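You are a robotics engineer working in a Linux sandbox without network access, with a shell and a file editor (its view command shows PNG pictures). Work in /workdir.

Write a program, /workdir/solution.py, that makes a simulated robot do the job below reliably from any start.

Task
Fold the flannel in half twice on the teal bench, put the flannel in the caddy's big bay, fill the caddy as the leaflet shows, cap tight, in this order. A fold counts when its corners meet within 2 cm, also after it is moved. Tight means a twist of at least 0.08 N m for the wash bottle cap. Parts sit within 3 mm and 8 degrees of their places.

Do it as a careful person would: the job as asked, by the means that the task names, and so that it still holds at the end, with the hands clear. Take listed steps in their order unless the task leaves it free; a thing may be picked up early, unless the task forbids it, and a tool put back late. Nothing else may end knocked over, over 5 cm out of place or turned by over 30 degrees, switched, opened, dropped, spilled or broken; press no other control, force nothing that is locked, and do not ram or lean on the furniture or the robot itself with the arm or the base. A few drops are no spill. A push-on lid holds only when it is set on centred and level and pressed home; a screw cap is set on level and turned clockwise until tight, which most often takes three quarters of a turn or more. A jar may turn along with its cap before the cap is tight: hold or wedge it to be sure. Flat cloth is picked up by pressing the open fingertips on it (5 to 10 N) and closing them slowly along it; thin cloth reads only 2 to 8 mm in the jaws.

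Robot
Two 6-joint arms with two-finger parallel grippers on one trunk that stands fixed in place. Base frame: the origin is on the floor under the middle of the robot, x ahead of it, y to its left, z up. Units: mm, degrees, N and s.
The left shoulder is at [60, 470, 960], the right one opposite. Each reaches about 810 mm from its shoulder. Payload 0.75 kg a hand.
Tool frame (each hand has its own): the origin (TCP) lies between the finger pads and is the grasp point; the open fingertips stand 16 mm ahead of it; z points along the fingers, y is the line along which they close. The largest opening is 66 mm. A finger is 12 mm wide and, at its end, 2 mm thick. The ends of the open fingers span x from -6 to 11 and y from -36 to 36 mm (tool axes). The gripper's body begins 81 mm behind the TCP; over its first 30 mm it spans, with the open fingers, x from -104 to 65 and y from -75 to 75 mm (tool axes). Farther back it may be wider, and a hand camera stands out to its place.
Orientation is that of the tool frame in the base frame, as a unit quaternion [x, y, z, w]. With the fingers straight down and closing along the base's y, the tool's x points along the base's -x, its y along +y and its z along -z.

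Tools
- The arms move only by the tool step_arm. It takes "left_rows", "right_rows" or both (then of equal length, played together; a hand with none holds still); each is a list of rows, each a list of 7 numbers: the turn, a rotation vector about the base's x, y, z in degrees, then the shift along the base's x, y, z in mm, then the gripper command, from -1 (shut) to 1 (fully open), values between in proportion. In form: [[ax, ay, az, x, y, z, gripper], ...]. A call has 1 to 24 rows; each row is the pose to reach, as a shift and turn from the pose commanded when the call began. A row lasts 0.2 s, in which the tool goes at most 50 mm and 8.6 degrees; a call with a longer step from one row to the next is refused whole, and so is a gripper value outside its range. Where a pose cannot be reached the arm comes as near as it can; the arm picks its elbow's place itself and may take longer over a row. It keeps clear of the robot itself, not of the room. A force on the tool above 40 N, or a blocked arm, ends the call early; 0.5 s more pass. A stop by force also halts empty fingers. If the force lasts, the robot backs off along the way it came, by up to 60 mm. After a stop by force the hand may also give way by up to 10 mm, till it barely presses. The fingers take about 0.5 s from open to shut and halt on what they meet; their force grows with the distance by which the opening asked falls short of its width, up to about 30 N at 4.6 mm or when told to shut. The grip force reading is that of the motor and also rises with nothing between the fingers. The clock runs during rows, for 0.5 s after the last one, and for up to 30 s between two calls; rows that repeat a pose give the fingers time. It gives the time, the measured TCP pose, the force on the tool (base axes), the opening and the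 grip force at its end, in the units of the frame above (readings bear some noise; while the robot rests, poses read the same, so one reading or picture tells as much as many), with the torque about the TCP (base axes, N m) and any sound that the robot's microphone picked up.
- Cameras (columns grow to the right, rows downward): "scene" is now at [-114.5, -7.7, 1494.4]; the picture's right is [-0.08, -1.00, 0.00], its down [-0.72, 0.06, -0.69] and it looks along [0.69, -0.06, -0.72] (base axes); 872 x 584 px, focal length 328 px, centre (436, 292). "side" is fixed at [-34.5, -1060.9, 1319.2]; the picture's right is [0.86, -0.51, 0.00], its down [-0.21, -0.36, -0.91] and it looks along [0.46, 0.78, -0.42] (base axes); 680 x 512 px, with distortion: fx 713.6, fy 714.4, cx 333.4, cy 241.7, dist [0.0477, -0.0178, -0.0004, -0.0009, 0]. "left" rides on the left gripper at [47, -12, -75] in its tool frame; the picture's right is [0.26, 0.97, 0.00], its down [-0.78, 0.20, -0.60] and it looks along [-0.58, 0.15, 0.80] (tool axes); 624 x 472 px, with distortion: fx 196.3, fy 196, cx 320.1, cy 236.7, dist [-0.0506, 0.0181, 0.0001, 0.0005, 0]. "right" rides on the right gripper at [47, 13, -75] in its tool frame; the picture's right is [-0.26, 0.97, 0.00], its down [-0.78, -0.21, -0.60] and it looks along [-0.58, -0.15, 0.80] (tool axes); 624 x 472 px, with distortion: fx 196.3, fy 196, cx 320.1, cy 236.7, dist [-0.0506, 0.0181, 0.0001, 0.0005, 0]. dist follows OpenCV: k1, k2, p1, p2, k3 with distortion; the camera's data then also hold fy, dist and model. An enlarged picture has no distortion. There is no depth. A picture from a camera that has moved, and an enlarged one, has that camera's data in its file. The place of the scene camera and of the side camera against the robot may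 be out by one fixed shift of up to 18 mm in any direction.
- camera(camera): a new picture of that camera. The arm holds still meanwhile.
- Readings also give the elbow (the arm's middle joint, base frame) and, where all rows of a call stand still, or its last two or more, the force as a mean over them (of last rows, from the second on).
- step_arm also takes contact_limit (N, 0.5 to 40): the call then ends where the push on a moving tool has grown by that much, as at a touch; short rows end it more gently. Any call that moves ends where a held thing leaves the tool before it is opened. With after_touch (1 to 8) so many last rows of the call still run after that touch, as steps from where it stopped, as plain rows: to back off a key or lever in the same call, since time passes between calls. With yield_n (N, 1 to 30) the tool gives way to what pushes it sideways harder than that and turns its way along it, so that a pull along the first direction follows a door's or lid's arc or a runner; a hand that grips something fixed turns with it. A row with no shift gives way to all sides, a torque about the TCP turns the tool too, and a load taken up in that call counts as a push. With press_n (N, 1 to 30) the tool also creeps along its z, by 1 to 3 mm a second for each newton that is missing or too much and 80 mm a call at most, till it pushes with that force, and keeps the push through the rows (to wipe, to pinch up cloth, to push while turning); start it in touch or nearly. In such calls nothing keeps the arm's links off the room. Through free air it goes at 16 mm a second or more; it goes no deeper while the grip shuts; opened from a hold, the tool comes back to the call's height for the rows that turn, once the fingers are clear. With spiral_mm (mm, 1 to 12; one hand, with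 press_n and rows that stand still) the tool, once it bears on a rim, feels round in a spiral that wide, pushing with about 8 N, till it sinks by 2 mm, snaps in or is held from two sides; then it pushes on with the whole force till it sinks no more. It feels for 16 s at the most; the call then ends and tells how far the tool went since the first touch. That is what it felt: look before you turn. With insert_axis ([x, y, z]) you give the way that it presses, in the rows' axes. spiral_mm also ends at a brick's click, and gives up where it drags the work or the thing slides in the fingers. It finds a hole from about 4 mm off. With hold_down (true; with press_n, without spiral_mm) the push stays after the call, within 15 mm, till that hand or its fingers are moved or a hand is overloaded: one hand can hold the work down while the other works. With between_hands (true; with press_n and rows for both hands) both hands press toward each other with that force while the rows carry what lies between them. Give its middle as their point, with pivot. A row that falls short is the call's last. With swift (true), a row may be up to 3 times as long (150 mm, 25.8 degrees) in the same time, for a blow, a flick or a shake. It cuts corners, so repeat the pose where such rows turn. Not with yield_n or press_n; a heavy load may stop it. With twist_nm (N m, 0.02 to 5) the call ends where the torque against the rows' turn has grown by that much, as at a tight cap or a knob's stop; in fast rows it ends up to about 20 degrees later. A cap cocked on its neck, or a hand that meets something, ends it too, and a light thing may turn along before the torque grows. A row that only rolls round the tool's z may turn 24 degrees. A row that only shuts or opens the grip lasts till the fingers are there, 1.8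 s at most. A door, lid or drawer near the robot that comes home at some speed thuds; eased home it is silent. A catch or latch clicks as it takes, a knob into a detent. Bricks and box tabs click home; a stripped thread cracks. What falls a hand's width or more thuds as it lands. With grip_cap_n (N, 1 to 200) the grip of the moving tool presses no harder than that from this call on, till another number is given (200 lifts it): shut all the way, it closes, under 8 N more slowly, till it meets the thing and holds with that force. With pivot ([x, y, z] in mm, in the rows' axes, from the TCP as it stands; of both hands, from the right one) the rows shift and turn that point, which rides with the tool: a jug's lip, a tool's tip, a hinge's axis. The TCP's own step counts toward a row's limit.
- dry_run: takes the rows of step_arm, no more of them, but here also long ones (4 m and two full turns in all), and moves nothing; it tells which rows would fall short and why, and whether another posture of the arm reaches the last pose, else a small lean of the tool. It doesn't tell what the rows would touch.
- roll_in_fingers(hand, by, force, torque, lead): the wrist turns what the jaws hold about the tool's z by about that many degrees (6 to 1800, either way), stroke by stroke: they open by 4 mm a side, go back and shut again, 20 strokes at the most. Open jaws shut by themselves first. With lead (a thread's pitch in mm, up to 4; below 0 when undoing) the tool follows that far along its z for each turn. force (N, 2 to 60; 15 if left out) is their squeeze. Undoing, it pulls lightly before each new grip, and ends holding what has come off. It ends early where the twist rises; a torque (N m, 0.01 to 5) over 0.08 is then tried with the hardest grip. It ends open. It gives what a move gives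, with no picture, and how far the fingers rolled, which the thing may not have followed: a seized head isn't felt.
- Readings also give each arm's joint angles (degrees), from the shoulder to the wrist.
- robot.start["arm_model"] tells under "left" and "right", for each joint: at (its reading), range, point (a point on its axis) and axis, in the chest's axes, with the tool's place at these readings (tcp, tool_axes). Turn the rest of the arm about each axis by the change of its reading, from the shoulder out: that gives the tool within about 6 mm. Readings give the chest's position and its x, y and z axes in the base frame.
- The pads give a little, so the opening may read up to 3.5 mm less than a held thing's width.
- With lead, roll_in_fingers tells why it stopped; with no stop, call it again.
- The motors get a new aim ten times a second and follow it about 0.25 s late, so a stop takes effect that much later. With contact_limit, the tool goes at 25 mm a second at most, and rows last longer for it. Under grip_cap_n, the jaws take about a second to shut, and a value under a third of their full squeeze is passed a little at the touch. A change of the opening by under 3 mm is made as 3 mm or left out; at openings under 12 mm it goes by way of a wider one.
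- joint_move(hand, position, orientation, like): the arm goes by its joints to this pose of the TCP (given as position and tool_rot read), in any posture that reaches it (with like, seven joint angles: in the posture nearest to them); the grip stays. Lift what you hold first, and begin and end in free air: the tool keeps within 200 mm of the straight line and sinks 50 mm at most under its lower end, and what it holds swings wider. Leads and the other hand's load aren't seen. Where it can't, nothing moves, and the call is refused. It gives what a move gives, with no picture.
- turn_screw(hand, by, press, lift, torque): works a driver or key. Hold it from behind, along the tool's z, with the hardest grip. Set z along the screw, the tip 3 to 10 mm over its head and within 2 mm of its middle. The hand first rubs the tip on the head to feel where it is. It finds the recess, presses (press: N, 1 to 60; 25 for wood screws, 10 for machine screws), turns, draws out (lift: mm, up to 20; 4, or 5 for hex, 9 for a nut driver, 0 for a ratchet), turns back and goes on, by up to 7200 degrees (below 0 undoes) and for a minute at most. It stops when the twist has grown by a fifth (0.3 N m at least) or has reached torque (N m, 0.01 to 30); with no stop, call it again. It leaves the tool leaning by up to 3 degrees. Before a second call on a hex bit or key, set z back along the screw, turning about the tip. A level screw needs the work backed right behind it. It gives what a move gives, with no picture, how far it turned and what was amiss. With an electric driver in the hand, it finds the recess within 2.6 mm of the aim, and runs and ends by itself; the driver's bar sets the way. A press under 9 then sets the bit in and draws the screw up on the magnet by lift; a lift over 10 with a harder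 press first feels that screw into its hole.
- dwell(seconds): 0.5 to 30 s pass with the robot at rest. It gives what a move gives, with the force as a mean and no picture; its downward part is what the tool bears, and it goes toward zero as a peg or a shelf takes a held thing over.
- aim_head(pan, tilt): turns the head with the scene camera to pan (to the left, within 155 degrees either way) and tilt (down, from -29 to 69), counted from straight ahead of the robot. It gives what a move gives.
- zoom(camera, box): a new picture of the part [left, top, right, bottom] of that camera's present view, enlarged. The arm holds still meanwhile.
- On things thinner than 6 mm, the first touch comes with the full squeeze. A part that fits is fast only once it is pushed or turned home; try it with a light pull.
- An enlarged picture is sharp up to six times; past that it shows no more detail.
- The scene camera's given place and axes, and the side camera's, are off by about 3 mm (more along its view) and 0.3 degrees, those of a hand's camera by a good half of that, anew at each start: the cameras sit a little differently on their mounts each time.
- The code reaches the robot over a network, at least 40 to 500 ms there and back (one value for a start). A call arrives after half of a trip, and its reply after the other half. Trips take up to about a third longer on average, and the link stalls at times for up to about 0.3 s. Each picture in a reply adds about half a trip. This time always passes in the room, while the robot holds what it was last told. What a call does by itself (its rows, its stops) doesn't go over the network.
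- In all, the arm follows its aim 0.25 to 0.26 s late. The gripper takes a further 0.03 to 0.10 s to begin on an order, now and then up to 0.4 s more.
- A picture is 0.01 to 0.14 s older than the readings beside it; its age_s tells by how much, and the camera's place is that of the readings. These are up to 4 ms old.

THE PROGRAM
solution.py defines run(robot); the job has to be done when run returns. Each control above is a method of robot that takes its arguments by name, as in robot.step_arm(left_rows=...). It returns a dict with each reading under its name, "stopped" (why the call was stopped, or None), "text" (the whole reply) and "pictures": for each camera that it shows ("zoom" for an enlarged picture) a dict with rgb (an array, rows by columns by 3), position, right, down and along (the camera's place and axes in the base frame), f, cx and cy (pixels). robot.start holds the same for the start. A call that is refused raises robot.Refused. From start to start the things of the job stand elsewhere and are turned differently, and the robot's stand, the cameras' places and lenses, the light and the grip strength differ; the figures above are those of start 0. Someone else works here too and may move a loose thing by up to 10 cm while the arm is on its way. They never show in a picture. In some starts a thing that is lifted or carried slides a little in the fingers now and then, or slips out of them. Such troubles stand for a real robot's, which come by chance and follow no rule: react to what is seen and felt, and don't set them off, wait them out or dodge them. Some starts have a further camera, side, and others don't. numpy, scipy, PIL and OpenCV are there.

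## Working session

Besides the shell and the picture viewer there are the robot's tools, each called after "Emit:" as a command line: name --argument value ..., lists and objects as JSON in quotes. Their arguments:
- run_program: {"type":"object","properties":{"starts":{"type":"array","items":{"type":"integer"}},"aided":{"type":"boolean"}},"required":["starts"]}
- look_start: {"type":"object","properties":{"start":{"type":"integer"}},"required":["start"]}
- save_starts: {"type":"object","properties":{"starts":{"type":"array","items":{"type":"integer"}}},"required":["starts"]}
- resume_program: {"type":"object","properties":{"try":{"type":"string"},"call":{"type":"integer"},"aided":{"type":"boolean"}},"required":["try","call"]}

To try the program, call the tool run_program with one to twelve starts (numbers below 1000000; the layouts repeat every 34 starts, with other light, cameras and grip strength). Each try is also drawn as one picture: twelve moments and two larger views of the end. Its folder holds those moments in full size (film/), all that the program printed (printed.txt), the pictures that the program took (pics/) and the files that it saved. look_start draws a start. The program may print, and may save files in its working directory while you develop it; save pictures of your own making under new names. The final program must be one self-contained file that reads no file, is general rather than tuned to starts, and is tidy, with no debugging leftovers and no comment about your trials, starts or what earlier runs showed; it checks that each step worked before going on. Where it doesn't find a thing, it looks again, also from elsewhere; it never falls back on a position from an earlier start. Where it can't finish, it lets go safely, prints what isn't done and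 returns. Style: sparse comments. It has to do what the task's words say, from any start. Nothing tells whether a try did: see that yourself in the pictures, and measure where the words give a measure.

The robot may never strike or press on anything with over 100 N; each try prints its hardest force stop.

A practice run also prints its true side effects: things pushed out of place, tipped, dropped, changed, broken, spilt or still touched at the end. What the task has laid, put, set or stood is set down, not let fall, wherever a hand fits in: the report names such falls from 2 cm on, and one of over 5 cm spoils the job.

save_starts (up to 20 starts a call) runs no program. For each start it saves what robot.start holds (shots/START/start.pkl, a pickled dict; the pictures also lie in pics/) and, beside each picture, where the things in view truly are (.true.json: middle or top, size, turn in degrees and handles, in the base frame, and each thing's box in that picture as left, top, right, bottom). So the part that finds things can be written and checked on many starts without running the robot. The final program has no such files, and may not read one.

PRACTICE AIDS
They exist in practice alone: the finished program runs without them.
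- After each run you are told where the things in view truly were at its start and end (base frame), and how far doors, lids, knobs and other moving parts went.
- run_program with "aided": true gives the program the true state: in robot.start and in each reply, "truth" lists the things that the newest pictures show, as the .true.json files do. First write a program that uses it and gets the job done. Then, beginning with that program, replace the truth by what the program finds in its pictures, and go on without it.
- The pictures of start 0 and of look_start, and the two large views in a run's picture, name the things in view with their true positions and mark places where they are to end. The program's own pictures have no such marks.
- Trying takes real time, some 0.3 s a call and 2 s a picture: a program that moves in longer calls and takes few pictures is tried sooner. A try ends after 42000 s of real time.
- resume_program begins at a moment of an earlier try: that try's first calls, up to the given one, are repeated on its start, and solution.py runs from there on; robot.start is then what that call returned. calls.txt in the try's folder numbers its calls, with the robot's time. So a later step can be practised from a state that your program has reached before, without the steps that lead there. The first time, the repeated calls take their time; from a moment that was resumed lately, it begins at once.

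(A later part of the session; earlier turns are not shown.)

```bash
cd /workdir && ls src exp | head -120 && wc -l src/*.py && cat src/q_fold.py
```

```text
exp:
all.py
c1.py
c10.py
c2.py
c3.py
c4.py
c5.py
c6.py
c7.py
c8.py
c9.py
cal.py
common.py
e1.py
e2.py
e3.py
f1.py
f2.py
f3.py
f4.py
f5.py
f6.py
f7.py
f8.py
f9.py
g1.py
g2.py
h1.py
m1.py
m2.py
m3.py
m4.py
m5.py
m6.py
m6_base.py
m7.py
m7_base.py
n1.py
n2.py
n2_base.py
n3.py
n4.py
n4_base.py
n5.py
n6.py
n7.py
n7_base.py
n_base.py
p1.py
p2.py
p3.py
parts.py
q1.py
q2.py
q3.py
q4.py
q5.py
q6.py
q7.py
r1.py
r2.py
r3.py
r4.py
r5.py
r6.py
s1.py
st.py
t1.py
t2.py
t3.py
v1.py
v2.py
v3.py
v4.py
w1.py
w2.py
w3.py
x1.py
x2.py
x3.py
x4.py
y1.py
y2.py
y3.py
y4.py

src:
a_geom.py
b_arm.py
c_fit.py
d_shapes.py
e_room.py
f_flannel.py
m_bench.py
p_parts.py
q_fold.py
y_job.py
z_main.py
   242 src/a_geom.py
   330 src/b_arm.py
   224 src/c_fit.py
   196 src/d_shapes.py
    82 src/e_room.py
    59 src/f_flannel.py
   111 src/m_bench.py
   426 src/p_parts.py
   386 src/q_fold.py
    31 src/y_job.py
     3 src/z_main.py
  2090 total
# ---------------------------------------------------------------- folding

# For so many layers: the jaws' opening when they are set on the cloth, their push, and down to what opening they push.
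PINCHES = {1: (38, 6, 0), 2: (50, 18, 21)}
INSETS = {1: (26, 26), 2: (13, 12)}


def tip_pose(arm, p, yaw=0.0, width=0.0, lean=10.0, dip=0.0):
    """The hand turned to the other one, jaws along yaw, its nearer fingertip at p (z from the bench).
    It leans further, and then tips forward, as far as its reach demands."""
    side = np.sign(arm.shoulder[1])
    for total in np.arange(lean, 85):
        over = min(total, max(lean, 35))
        R = rot(np.cross(toward(yaw), UP) * (dip + total - over) * DEG) @ hand_pose(p, yaw - 90 * side, over)[:3, :3]
        T = pose(p + UP * (BENCH + 6 * np.sin(over * DEG)), R) @ pose((-4, side * width / 2, -TIP))
        if arm.stretch(T) < -8:
            break
    return T


def level_pose(arm, p, facing, lean=0.0):
    """The middle between the fingertips at p (z from the bench), leaning toward facing, and more if the reach demands."""
    for lean in np.arange(lean, 60, 0.5):
        T = hand_pose(p + UP * (BENCH + 6 * np.sin(lean * DEG)), facing, lean) @ pose((-4, 0, -TIP))
        if arm.stretch(T) < -10:
            break
    return T


def above(p, height):
    return np.asarray(p) * (1, 1, 0) + height * UP


class Folding(Parts):
    """Folds the flannel with both hands beside the caddy, and brings it into the bay."""

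    def flannel(self):
        """With the hands out of the way: the outline of the flannel on the bench."""
        self.park_both()
        low, high = self.caddy[:3, 3] + vec(-240, 60, 0), self.caddy[:3, 3] + vec(260, 700, 0)
        view = self.scene(box_corners(low, high))
        view.hide(apply(self.caddy, box_corners((-165, -103, 0), (165, 103, RIM))), 2)
        view.hide(apply(self.leaflet, PAGE * (1, 1, 0.94) + 18 * UP), 0)
        points = flannel_points(view, low, high, 2)
        if len(points) < 8000:
            raise Trouble("the flannel was not found")
        outline = Outline(points if len(points) > 70000 else flannel_points(view, low, high, 5))
        note('outline', outline.corners[:, :2].round().tolist(), 2 * outline.half[:2], outline.yaw); cloth_note(self, view, 'flannel', seen=outline.corners)  #dev
        return outline

    # Hands on the cloth

    def poses(self, points, yaw=0.0, share=38.0, **shape):
        """Poses for the hands at these points. Close together they lean apart, the right one by share at least."""
        poses = {arm: tip_pose(arm, p, yaw, **shape) for arm, p in points.items()}
        if len(points) == 2 and norm(points[self.left] - points[self.right]) < 200:
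            poses[self.right] = tip_pose(self.right, points[self.right], yaw, lean=share, **shape)
            lean = np.degrees(np.arcsin(poses[self.right][:3, 2] @ toward(yaw + 90)))
            poses[self.left] = tip_pose(self.left, points[self.left], yaw, lean=max(64 - lean, 20), **shape)
        return poses

    def move(self, stops, speed, yaw=0.0, trim=False, arms=None, **shape):
        poses = [self.poses(points, yaw, **shape) for points in stops]
        go({arm: [P[arm] for P in poses] for arm in arms or stops[0]}, speed=speed, width=shape.get("width"), trim=trim)

    def hover(self, points, yaw=0.0, **shape):
        for arm, T in self.poses(points, yaw, **shape).items():
            self.travel(T, arm=arm, width=shape.get("width", 0))

    def press(self, arms, drop, force, tries=5):
        """Lowers the hands by drop and presses down with about this force, until they are raised again."""
        free = {arm: np.clip(arm.value("wrist_force")[2], 1.5, 6) for arm in arms}
        more = dict.fromkeys(arms, force)
        for lower in [drop] + [0] * (tries - 1):
            for arm in more:
                arm.push += more[arm]
            if lower:
                go({arm: [shifted(arm.aim, -UP * lower)] for arm in more}, speed=30)
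            else:
                play({arm: ([arm.holding(arm.goal)], arm.grip) for arm in more})
            short = {arm: force + free[arm] - arm.value("wrist_force")[2] for arm in more}
            note('  press', [(a.side, '%.1f push %.1f f %.1f' % (tip_height(a), a.push, force - short[a]), a.value('wrist_force')[:2]) for a in more])  #dev
            more = {arm: max(min(short[arm], force), (580 / norm((arm.aim[:3, 3] - arm.shoulder)[:2])) ** 2)
                    for arm in more if short[arm] > force / 5}
            if not more:
                break

    def tow(self, arm, spot, shift):
        """Pulls the flannel along by a spot near its leading edge, under the shut fingertips."""
        T = hand_pose(above(spot, BENCH + 2), heading(shift), 20) @ pose((-4, 0, -TIP))
        self.travel(shifted(T, 40 * UP), arm=arm, width=0)
        arm.go(shifted(T, 10 * UP), speed=80)
        self.press([arm], 10, 8)
        arm.go(shifted(arm.aim, shift), speed=40)
        note('  towed', shift, arm.value('wrist_force'), tip_height(arm))  #dev
        arm.go(shifted(arm.aim, 50 * UP), speed=80)

    def slide(self, outline, end, spots):
        """Drags the flannel to this pose under the shut fingertips, set on these spots of it, without swinging it out."""
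        def least(T):
            return apply(T, SQUARE * outline.half).min(0) * vec(1, 1, 0)

        def at(T, height):
            return {arm: above(apply(T, spot), height) for arm, spot in spots.items()}

        change = gap(end, outline.T)
        bound = np.minimum(least(outline.T), least(end))
        path = [nudged(outline.T, change * s) for s in np.linspace(0, 1, int(norm(change * vec(1, 1, 0, 0, 0, 190)) / 25) + 2)]
        path = [shifted(T, np.maximum(bound - least(T), 0)) for T in path]
        self.hover(at(path[0], 40))
        self.move([at(path[0], 12)], 80)
        self.press(spots, 11, 5)
        self.move([at(T, 1) for T in path[1:]], 70)
        note('  slid', [(a.side, a.value('wrist_force')) for a in spots])  #dev
        self.move([at(path[-1], 50)], 80)

    def gather(self, arms, force, width=0):
        """Shuts the pressing fingers slowly. From this width on they only brush the cloth."""
        for _ in range(4):
            try:
                set_widths(arms, width, int((arms[0].width - width) / 8) + 1)
                break
            except Stopped:
                if max(arm.width for arm in arms) < width + 5:
                    break
                for arm in arms:
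                    arm.grip = arm.grip_for(arm.width)
                self.press(arms, 0, force)
        if width:
            cloth_note(self, self.scene(widened(self.left.aim[None, :3, 3], 160)), 'gathered')  #dev
            for arm in arms:
                arm.push = 0.0
            go({arm: [shifted(arm.T, UP)] for arm in arms}, speed=30)
            note('  raised', [round(tip_height(a), 1) for a in arms], [round(a.value('wrist_force')[2]) for a in arms])  #dev
        for _ in range(2):
            with suppress(Stopped):
                return set_widths(arms, 0, int(arms[0].width / 8) + 1)

    # The folds

    def pinch_middle(self, outline, layers):
        """Pinches up a ridge across the flannel's middle, with all its layers. Returns the two points that are held,
        or None if the flannel is no longer where the outline has it."""
        yaw, ahead, missing = outline.yaw, toward(outline.yaw), self.hands
        local = apply(inv(outline.T), outline.points)
        across = local[np.abs(local[:, 0]) < 22, 1]
        points = dict(zip(self.hands, apply(outline.T, [(0, y, 1.5 * layers) for y in (across.max() - INSETS[layers][0], across.min() + INSETS[layers][1])])))

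        width, force, ridge = PINCHES[layers]

        def at(height):
            return {arm: above(p - ahead * width / 2, height) for arm, p in points.items()}

        def holds(arm):
            view = arm.look(widened(points[arm][None], 60))
            lines = [line_near(view, points[arm] + way * 42 * ahead, ahead, 12) for way in (-1, 1)]
            keep_view(view, what='ridge', seen=[p for p in lines if p is not None]); note('  ridge', arm.side, arm.width, [p if p is None else round(float((p - points[arm]) @ ahead), 1) for p in lines])  #dev
            return 1.1 < arm.width < 12

        self.hover(at(35), yaw, width=width)
        for attempt in range(4):
            self.move([at(20)], 50, yaw, True, missing, width=width)
            for arm in missing:
                view = arm.look(widened(points[arm][None], 40))
                seen = line_near(view, points[arm], ahead, 18)
                note('  line', arm.side, seen if seen is None else (seen - points[arm]) @ ahead); keep_view(view, what='line', seen=seen)  #dev
                if seen is None and not attempt:
                    return None
                points[arm] = points[arm] if seen is None else seen
            self.move([at(10)], 40, yaw, True, missing, width=width)
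            self.press(missing, 9, force + attempt)
            note('  tips', [(a.side, apply(a.T, (4, 0, TIP)) - points[a]) for a in missing])  #dev
            self.gather(missing, force, ridge)
            cloth_note(self, self.scene(widened(outline.corners, 40)), 'pinched')  #dev
            missing = [arm for arm in missing if not holds(arm)]
            if not missing:
                return points
            set_widths(missing, width, 2)
        raise Trouble("the flannel could not be pinched up")

    def fold(self, outline, layers):
        """Lifts the flannel by its middle line till both halves hang, and lays it down away from the robot."""
        points = self.pinch_middle(outline, layers)
        if not points:
            return
        apart = norm(points[self.left] - points[self.right])
        x, y = self.place[0], self.place[1] + 32
        x = min(x + 80, self.right.shoulder[0] + np.sqrt(700 ** 2 - (y - self.right.shoulder[1]) ** 2))

        def at(back, height):
            return {self.left: vec(x - back, y + apart, height), self.right: vec(x - back, y, height)}

        self.move([{arm: above(p, height) for arm, p in points.items()} for height in (60, 160)], 80, outline.yaw)
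        cloth_note(self, self.scene(widened(outline.corners, 40)), 'lifted')  #dev
        self.move([at(168, 155)], 80)
        checkpoint(self, 'hung%d' % layers)  #dev
        self.move([at(153, 138), at(103, 108), at(55, 64), at(14, 18), at(0, 3 + 3 * layers)], 80)
        set_widths(self.hands, 20, 2)
        self.move([at(-10, 35), at(0, 70)], 60, width=20)
        checkpoint(self, 'fold%d' % layers)  #dev

    @property
    def place(self):
        """Where the middle of the flannel's right edge is to lie for a fold: beside the caddy, as near as the bench allows."""
        return vec(max(self.caddy[0, 3] - 55, 380), self.caddy[1, 3] + 125, 0)

    def right_reach(self, p):
        return norm((p - self.right.shoulder)[:2])

    def next_move(self, outline, layers):
        """Folds the flannel if it lies right for that, or else draws it there. Halved, it has to lie lengthwise."""
        half, crosswise = HALF / layers, layers > 1 and outline.half[0] < outline.half[1]
        end = flat_pose(self.place[0], self.place[1] + half, -92 * crosswise)
        back = np.clip(305 - min(end[0, 3], outline.T[0, 3] + 99 * crosswise), -110, 0)
        spots = [(back, 120, 0), (back, -125, 0)] if layers == 1 else [(115, 20, 0), (back, -55, 0)]
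        spots = dict(zip(self.hands, apply(flat_pose(0, 0, 90 * crosswise, 0), spots)))
        room = outline.corners[1:3, 1].min() - self.place[1] + 5
        pinch = apply(outline.T, (0, -half, 0))
        if self.right_reach(apply(outline.T, spots[self.right])) > 705 and room > 15:
            self.tow(self.left, apply(outline.T, (np.clip(6 * outline.yaw, -50, 90), 22 - outline.half[1], 0)), toward(-90) * room)
        elif crosswise or abs(outline.yaw) > 10 or pinch[0] < 345 or self.right_reach(pinch) > max(self.right_reach(self.place) + 12, 640):
            self.slide(outline, end, spots)
        else:
            checkpoint(self, 'placed%d' % layers)  #dev
            self.fold(outline, layers)

    def fold_twice(self):
        """Looks at the flannel before each move, and goes by the size that it has."""
        for _ in range(14):
            outline = self.flannel()
            try:
                if outline.measures(HALF, HALF, 28):
                    return
                if outline.measures(2 * HALF, 2 * HALF + 8, 30):
                    outline.complete()
                    self.next_move(outline, 1)
                elif outline.measures(HALF, 2 * HALF, 32):
                    self.next_move(outline, 2)
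                else:
                    raise Trouble("the flannel does not lie flat and square")
            except Stopped:
                self.let_be()
        raise Trouble("the flannel could not be folded")

    # Into the bay

    @property
    def bay(self):
        return self.caddy @ pose(above(BAY, 0))

    def packet(self):
        """With the hands out of the way: the outline of the folded flannel, in the bay or beside it,
        and by how many quarter turns its loose corners, where the red hems meet, come to lie at the far left."""
        self.park_both()
        low, high = self.bay[:3, 3] + vec(-300, -115, 0), self.bay[:3, 3] + vec(135, 450, 0)
        view = self.scene(box_corners(low, high))
        points = flannel_points(view, low, high, 12, 0.65)
        if len(points) < 8000:
            raise Trouble("the flannel was not found")
        outline, red = Outline(points), view.pick(redness(view), view.project(points + 12 * UP))
        view.hide(np.r_[points[::40], points[::40] + 30 * UP], 8)
        self.follow_caddy(view)
        hems = apply(inv(outline.T), points[red >= np.percentile(red, 95)]).mean(0)
        note('packet', apply(inv(self.bay), outline.corners)[:, :2].round().tolist(), 2 * outline.half[:2], outline.yaw, heading(hems)); cloth_note(self, view, 'packet', seen=outline.corners)  #dev
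        return outline, round(wrap(45 - heading(hems)) / 90)

    def draw_in(self, start, end, lean=0.0):
        """Drags the packet within the bay under the right fingertips, which press on it at start."""
        arm, shares = self.right, np.linspace(0, 1, int(norm(end - start) / 30) + 2)[1:]
        arm.go(*(level_pose(arm, above(start + (end - start) * s, 11), 78, lean * (1 - s)) for s in shares), speed=50)
        arm.go(shifted(arm.aim, 45 * UP), speed=60)

    def shift_in_bay(self, spot, shift):
        """Drags the packet by a spot of it; both in the bay's frame."""
        arm, (start, end) = self.right, apply(self.bay, [spot, spot + shift])
        self.travel(level_pose(arm, above(start, 60), 78), width=30)
        arm.go(level_pose(arm, above(start, 25), 78), speed=80, trim=True)
        self.press([arm], 14, 6)
        self.draw_in(start, end)

    def pat(self, outline, floor):
        """Pats down the loose corners, which curl up."""
        corner = outline.corners[3] - 14 * toward(outline.yaw + 90)
        arm = min(self.hands, key=lambda arm: norm(corner - arm.shoulder))
        for back in range(12, 40, 2):
            spot = corner - back * toward(outline.yaw)
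            high, near, low = (level_pose(arm, above(spot, floor + height), arm.bearing(spot), 15) for height in (48, 28, 2))
            if tilt_of(low) > 134:
                break
        note('  pat', arm.side, back, 180 - tilt_of(low))  #dev
        self.travel(high, arm=arm, width=0)
        arm.go(near, speed=60, trim=True)
        self.press([arm], 26, 4, 2)
        cloth_note(self, self.scene(widened(outline.corners, 60)), 'patted')  #dev
        arm.go(high, speed=60)

    def knock_up(self, outline):
        """Knocks the packet's loose edges into line against the bay's left wall."""
        middle, edge = apply(inv(self.bay), outline.T[:3, 3])[0], apply(inv(self.bay), outline.corners[3])[1]
        self.shift_in_bay(vec(middle + 22, edge - 75, 0), vec(-5 - middle, 108 - edge, 0))
        self.pat(self.packet()[0], BAY[2])

    def beside_bay(self):
        """Where the packet waits to cross the wall: nearer to the robot if the reach demands it."""
        for x in range(-4, -45, -4):
            if max(norm((apply(self.bay, (x + dx, y, 0)) - arm.shoulder)[:2])
                   for arm, dx, y in ((self.left, 40, 130), (self.right, 0, 155))) < 715:
                break
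        return self.bay @ pose((x, 221, 0))

    def cross_wall(self, outline):
        """The left hand presses the corners together and pushes, while the right one lifts the crease over the wall.
        Then the right one strokes back the top layer, which has run ahead, presses on all layers and draws them in."""
        left, right = self.hands
        ahead, inward = toward(outline.yaw), toward(outline.yaw + 90)
        pin, crease = outline.corners[3] - 36 * ahead - 26 * inward, outline.corners[1:3].mean(0) + 12 * inward
        way = self.bay[:3, 1] * (131 - apply(inv(self.bay), pin)[1])
        pin = pin - ahead * np.clip(1.4 * (norm((pin + way - left.shoulder)[:2]) - 718), 0, 40)
        facings = {left: left.bearing(pin + way) - 10, right: right.bearing(crease) + 10}

        def at(arm, p, height):
            return level_pose(arm, above(p, height), facings[arm], 38 if arm is left else 30)

        self.travel(at(left, pin, 50), arm=left, width=30)
        self.travel(at(right, crease, 50), arm=right, width=42)
        go({left: [at(left, pin, 16)], right: [at(right, crease, 15)]}, speed=60, trim=True)
        self.press(self.hands, 13, 6, 3)
        self.gather([right], 6)
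        right.go(at(right, crease + 8 * inward, 30), at(right, crease + 20 * inward, 52), speed=50)
        note('  crease', right.width)  #dev
        if right.width < 1.2:
            return
        go({left: [at(left, pin + way * s, 3) for s in (0.55, 1)],
            right: [at(right, crease + way * s + slack * inward, height) for s, slack, height in ((0.55, 20, 52), (1, 12, 30))]}, speed=50)
        right.set_width(42, 3)
        start = apply(self.bay, (apply(inv(self.bay), crease)[0] + 12, 79, 0))
        landing = [level_pose(right, above(start - back * self.bay[:3, 1], height), 78, 37) for back, height in ((27, 45), (27, 34), (0, 14))]
        right.go(shifted(right.aim, 22 * UP), speed=60)
        go({left: [at(left, pin + way + 17 * inward, 3)], right: landing[:1]}, speed=50)
        checkpoint(self, 'draped')  #dev
        right.go(landing[1], speed=50, trim=True)
        right.go(landing[2], speed=30)
        self.press([right], 3, 6, 3)
        cloth_note(self, self.scene(widened(outline.corners, 90)), 'pressed')  #dev
        left.go(shifted(left.aim, 50 * UP), speed=60)
        self.draw_in(start, apply(self.bay, (12, -58, 0)), 37)

    def stow(self):
        """Turns the packet's crease toward the caddy, and brings the packet over the wall into the bay."""
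        patted = knocked = False
        for _ in range(14):
            (outline, quarters), beside = self.packet(), self.beside_bay()
            local, miss = apply(inv(self.bay), outline.points), gap(outline.T, beside)
            middle, inside = local.mean(0), (np.abs(local[:, :2]) < (92, 100)).mean(0).min() > 0.995
            if inside and (knocked or quarters):
                checkpoint(self, 'stowed')  #dev
                return
            with suppress(Stopped):
                if inside:
                    checkpoint(self, 'inside')  #dev
                    knocked = True
                    self.knock_up(outline)
                elif np.percentile(local[:, 1], 20) < 45:
                    self.shift_in_bay(np.minimum(middle, (90, 40, 0)), -middle)
                elif quarters:
                    spot = 62 * toward(30 if quarters > 0 else 100)
                    end = flat_pose(*outline.T[:2, 3], np.copysign(90, quarters))
                    self.slide(outline, end, {self.left: spot, self.right: -spot})
                elif not patted:
                    patted = True
                    self.pat(outline, 0)
                elif np.abs(miss / vec(15, 10, 1, 1, 1, 8 * DEG)).max() > 1:
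                    self.slide(outline, beside, {self.left: vec(30, 50, 0), self.right: vec(-45, -45, 0)})
                else:
                    checkpoint(self, 'beside')  #dev
                    self.cross_wall(outline)
            self.let_be()
        raise Trouble("the flannel could not be brought into the bay")

    def let_be(self):
        """Opens the hands that pinch the flannel, close over it, and raises them."""
        for arm in self.hands:
            if arm.width < 20 and arm.aim[2, 3] < BENCH + 130:
                arm.go(shifted(arm.aim, UP * min(BENCH + 42 - arm.aim[2, 3], 0)), speed=50)
                arm.set_width(46, 2)
            self.rise(arm, 80)
```

```bash
cd /workdir && cat exp/n2_base.py exp/n4_base.py exp/n7_base.py; cat /tmp/v.py; cat dev/nt.sh; cat dev/kv2.py
```

```text
def corners_now(job, keep=None):
    view = job.scene(box_corners(job.place + vec(-120, 0, BENCH), job.place + vec(130, 180, BENCH + 60)))
    if keep: keep_view(view, what=keep)
    f = true_thing(job.robot, 'flannel'); job.top = f[0]['top_z'] - BENCH
    return np.array(f[0]['own_corners']) + job.off - UP * BENCH
def say(*a):
    note(*a); print(*a)
def offsets(job, what):
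    A, D, C, B = P = corners_now(job, what); f = lambda v: '(%d,%d,%d)' % tuple(v)
    say(what, 'B%s C%s D%s top%.0f max%.0f' % (f(B - A), f(C - A), f(D - A), job.top, np.linalg.norm(P[:, None] - P[None], axis=2).max()), 'w', [round(a.width, 1) for a in job.hands])
def stepwise(steps, rows=2):
    def gather(job, arms):
        P0 = corners_now(job); ahead = unit((P0[0] - P0[1]) * (1, 1, 0)); side = toward(heading(ahead) + 90)
        say('pressed', ['h%.1f f%.0f' % (tip_height(a), a.value('wrist_force')[2]) for a in arms])
        for w in steps:
            try:
                if callable(w): w(job, arms)
                else: set_widths(arms, w, rows)
            except Stopped: say('STOP')
            d = corners_now(job, 'step') - P0
            say('  w', [round(a.width, 1) for a in arms], 'outer %.0f+%.0f inner %.0f+%.0f' % (-d[0] @ ahead, d[1] @ ahead, -d[3] @ ahead, d[2] @ ahead), 'side', (d @ side).round().astype(int), ['h%.1f f%.0f' % (tip_height(a), a.value('wrist_force')[2]) for a in arms])
        return True
    return gather
def fold(self, outline, layers):
    points = self.pinch_middle(outline, layers)
    apart = norm(points[self.left] - points[self.right])
    x, y = self.place[0], self.place[1] + 32
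    x = min(x + 76, self.right.shoulder[0] + np.sqrt(690 ** 2 - (y - self.right.shoulder[1]) ** 2))
    def at(back, height):
        return {self.left: vec(x - back, y + apart, height), self.right: vec(x - back, y, height)}
    self.move([{arm: above(p, height) for arm, p in points.items()} for height in (60, 160)], 80, outline.yaw)
    offsets(self, 'lifted')
    self.move([at(160, 155)], 80)
    checkpoint(self, 'hung')
    lay(self, at)
    self.park_both(); offsets(self, 'laid')
    checkpoint(self, 'fold2')
def lay(self, at):
    self.move([at(145, 138), at(95, 108), at(45, 66), at(0, 20)], 80)
    offsets(self, 'down')
    set_widths(self.hands, 24, 2)
    offsets(self, 'open')
    self.move([at(0, 14), at(-16, 9)], 40, width=24)
    offsets(self, 'rolled')
    self.move([at(-16, 70)], 60, width=24)
Job.fold = fold
def experiment(job):
    job.fold(job.flannel(), 2)
def side_view(job, p):
    try:
        wide = View(job.robot.camera(camera='side')['pictures']['side'])
        keep_view(View(job.robot.zoom(camera='side', box=wide.box_about(widened(p[None], 90)))['pictures']['zoom']), what='side')
    except job.robot.Refused: pass
def nose_view(job, p):
    """L camera from the left, low"""
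    arm = job.left
    job.travel(hand_pose(above(p + vec(-20, 120, 0), BENCH + 45), -90, 45), arm=arm, width=66)
    keep_view(arm.look(widened(above(p + vec(-55, 0, 0), BENCH + 8)[None], 70)), what='nose')
class Lay:
    def __init__(s, job, x=None):
        s.job = job; tips = {a: apply(a.aim, (4, 0, TIP)) for a in job.hands}
        s.apart = norm(tips[job.left] - tips[job.right]); s.y = job.place[1] + 32
        s.x = tips[job.right][0] + 168 if x is None else x
    def at(s, back, height):
        return {s.job.left: vec(s.x - back, s.y + s.apart, height), s.job.right: vec(s.x - back, s.y, height)}
    def mv(s, stops, speed, **shape):
        poses = [s.job.poses(s.at(b, h), 0, dip=d, **shape) for b, h, d in stops]
        go({arm: [P[arm] for P in poses] for arm in s.job.hands}, speed=speed, width=shape.get('width'))
def rel(job, what, yaw):
    P = corners_now(job, what); A, D, C, B = P @ rot(UP * yaw * DEG); f = lambda v: '(%d,%d,%d)' % tuple(v)
    say(what, 'B%s C%s D%s top%.0f max%.0f' % (f(B - A), f(C - A), f(D - A), job.top, np.linalg.norm(P[:, None] - P[None], axis=2).max()), 'w', *['%.1f' % a.width for a in job.hands])
PATH = [(168, 155, 90), (153, 138, 88), (103, 108, 75), (55, 64, 55), (14, 20, 20), (0, 9, 0)]
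def slant(L, phi, psi, stops, speed=80, **shape):
    job = L.job; turn = rot(UP * psi * DEG); poses = []
    for back, h, theta in stops:
        s, th = np.sin(phi * DEG), theta * DEG
        way = turn @ vec(-s * np.cos(th), np.cos(phi * DEG), -s * np.sin(th))
        up = -way[2] * L.apart
        R = vec(L.x, L.y, 0) + turn @ vec(-back, 0, h) + max(up, 0) * UP * 1.1 - turn @ vec(max(up, 0) * 0.6, 0, 0)
        poses.append(job.poses({job.left: R + way * L.apart, job.right: R}, heading(way) - 90, share=38 + np.degrees(np.arcsin(way[2])), **shape))
    go({arm: [P[arm] for P in poses] for arm in job.hands}, speed=speed, width=shape.get('width'))
def hang(self):
    outline = self.flannel(); P0 = corners_now(self)
    points = self.pinch_middle(outline, 2)
    d = corners_now(self) - P0; ahead = toward(outline.yaw)
    say('gather outer %.0f+%.0f inner %.0f+%.0f' % (-d[0] @ ahead, d[1] @ ahead, -d[3] @ ahead, d[2] @ ahead), ['h%.1f w%.1f' % (tip_height(a), a.width) for a in self.hands])
    self.move([{arm: above(p, height) for arm, p in points.items()} for height in (60, 160)], 80, outline.yaw)
    rel(self, 'lifted', outline.yaw); checkpoint(self, 'hung2')
def away(self, x, dip=0):
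    L = Lay(self, x)
    L.mv([(168, 158, 0)], 80)
    L.mv([(160, 140, 0), (108, 115, 0), (55, 66, 0), (14, 20, 0), (0, 9, 0)], 80); rel(self, 'away', 0)
    return L
def towards(self, x, dip=25):
    L = Lay(self, x)
    L.mv([(-170, 160, dip * .6)], 80)
    L.mv([(-165, 143, dip * .7), (-110, 118, dip * .8), (-55, 70, dip), (-16, 24, dip), (0, 10, dip)], 80); rel(self, 'toward', 0)
    return L
def relift(L, way):
    L.mv([(30 * way, 60, 10), (90 * way, 130, 5), (140 * way, 160, 0)], 80)
def release(L, way, dip=0):
    set_widths(L.job.hands, 30, 2)
    L.mv([(15 - 5 * way, 40, dip), (15, 75, dip)], 60, width=30); L.job.park_both(); rel(L.job, 'laid', 0); checkpoint(L.job, 'fold2')
def tipview(job, what, r=32):
    arm = job.left
    keep_view(arm.look(widened(apply(arm.T, (4, 0, TIP))[None] + vec(0, 12, -3), r)), what='tip')
def experiment(self):
    L = away(self, self.place[0] + 80)
    set_widths(self.hands, 30, 2)
    L.mv([(15, 38, 0)], 60, width=30); set_widths(self.hands, 0, 1); rel(self, 'free', 0); tipview(self, 'free')
    for back in (2, -4):
        L.mv([(back + 3, 34, 0), (back, 18, 0), (back - 6, 8, 0)], 40); self.press(self.hands, 4, 5, 1); rel(self, 'ironed', 0); tipview(self, 'ironed')
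        L.mv([(back - 6, 38, 0)], 60); rel(self, 'after', 0); tipview(self, 'after')
    L.mv([(0, 80, 0)], 60); self.park(self.right); nose_view(self, L.at(0, 0)[self.left])
#!/bin/bash
# nt.sh RUN_start [grep -v pattern]
d=$(ls -d /workdir/runs/$(printf %03d $((10#${1%_*})))_start${1#*_})
cat $d/notes.txt | sed 's/^\[\([0-9]*\) [0-9]*s\] */\1 /; s/array(//g; s/[(),]//g; s/  */ /g' | tr -d "'" | grep -Ev "${2:-^zzz}" | grep -Ev '^ |^$' | cut -c1-190
# kv2.py cols width RUN_start:call,call ... [crop=x0,y0,x1,y1 fractions]
from lib import *
cols,w=int(sys.argv[1]),int(sys.argv[2]); ims=[];names=[]
for a in sys.argv[3:]:
    rs,sel=a.split(':'); r,s=rs.split('_'); sel=sel.split(',')
    calls=[int(x) for x in sel if x.isdigit()] or None; whats=[x for x in sel if not x.isdigit()]
    for v,k in kept_views(int(r),int(s),calls):
        if whats and k.get('what') not in whats: continue
        im=bgr(v.rgb); ims.append(cv2.resize(im,(w,int(w*.68)),interpolation=cv2.INTER_AREA)); names.append(rs+' '+k['file'][-7:-4]+' '+str(k.get('what')))
save(montage(ims,cols,names,1.0)); print(len(ims))
```

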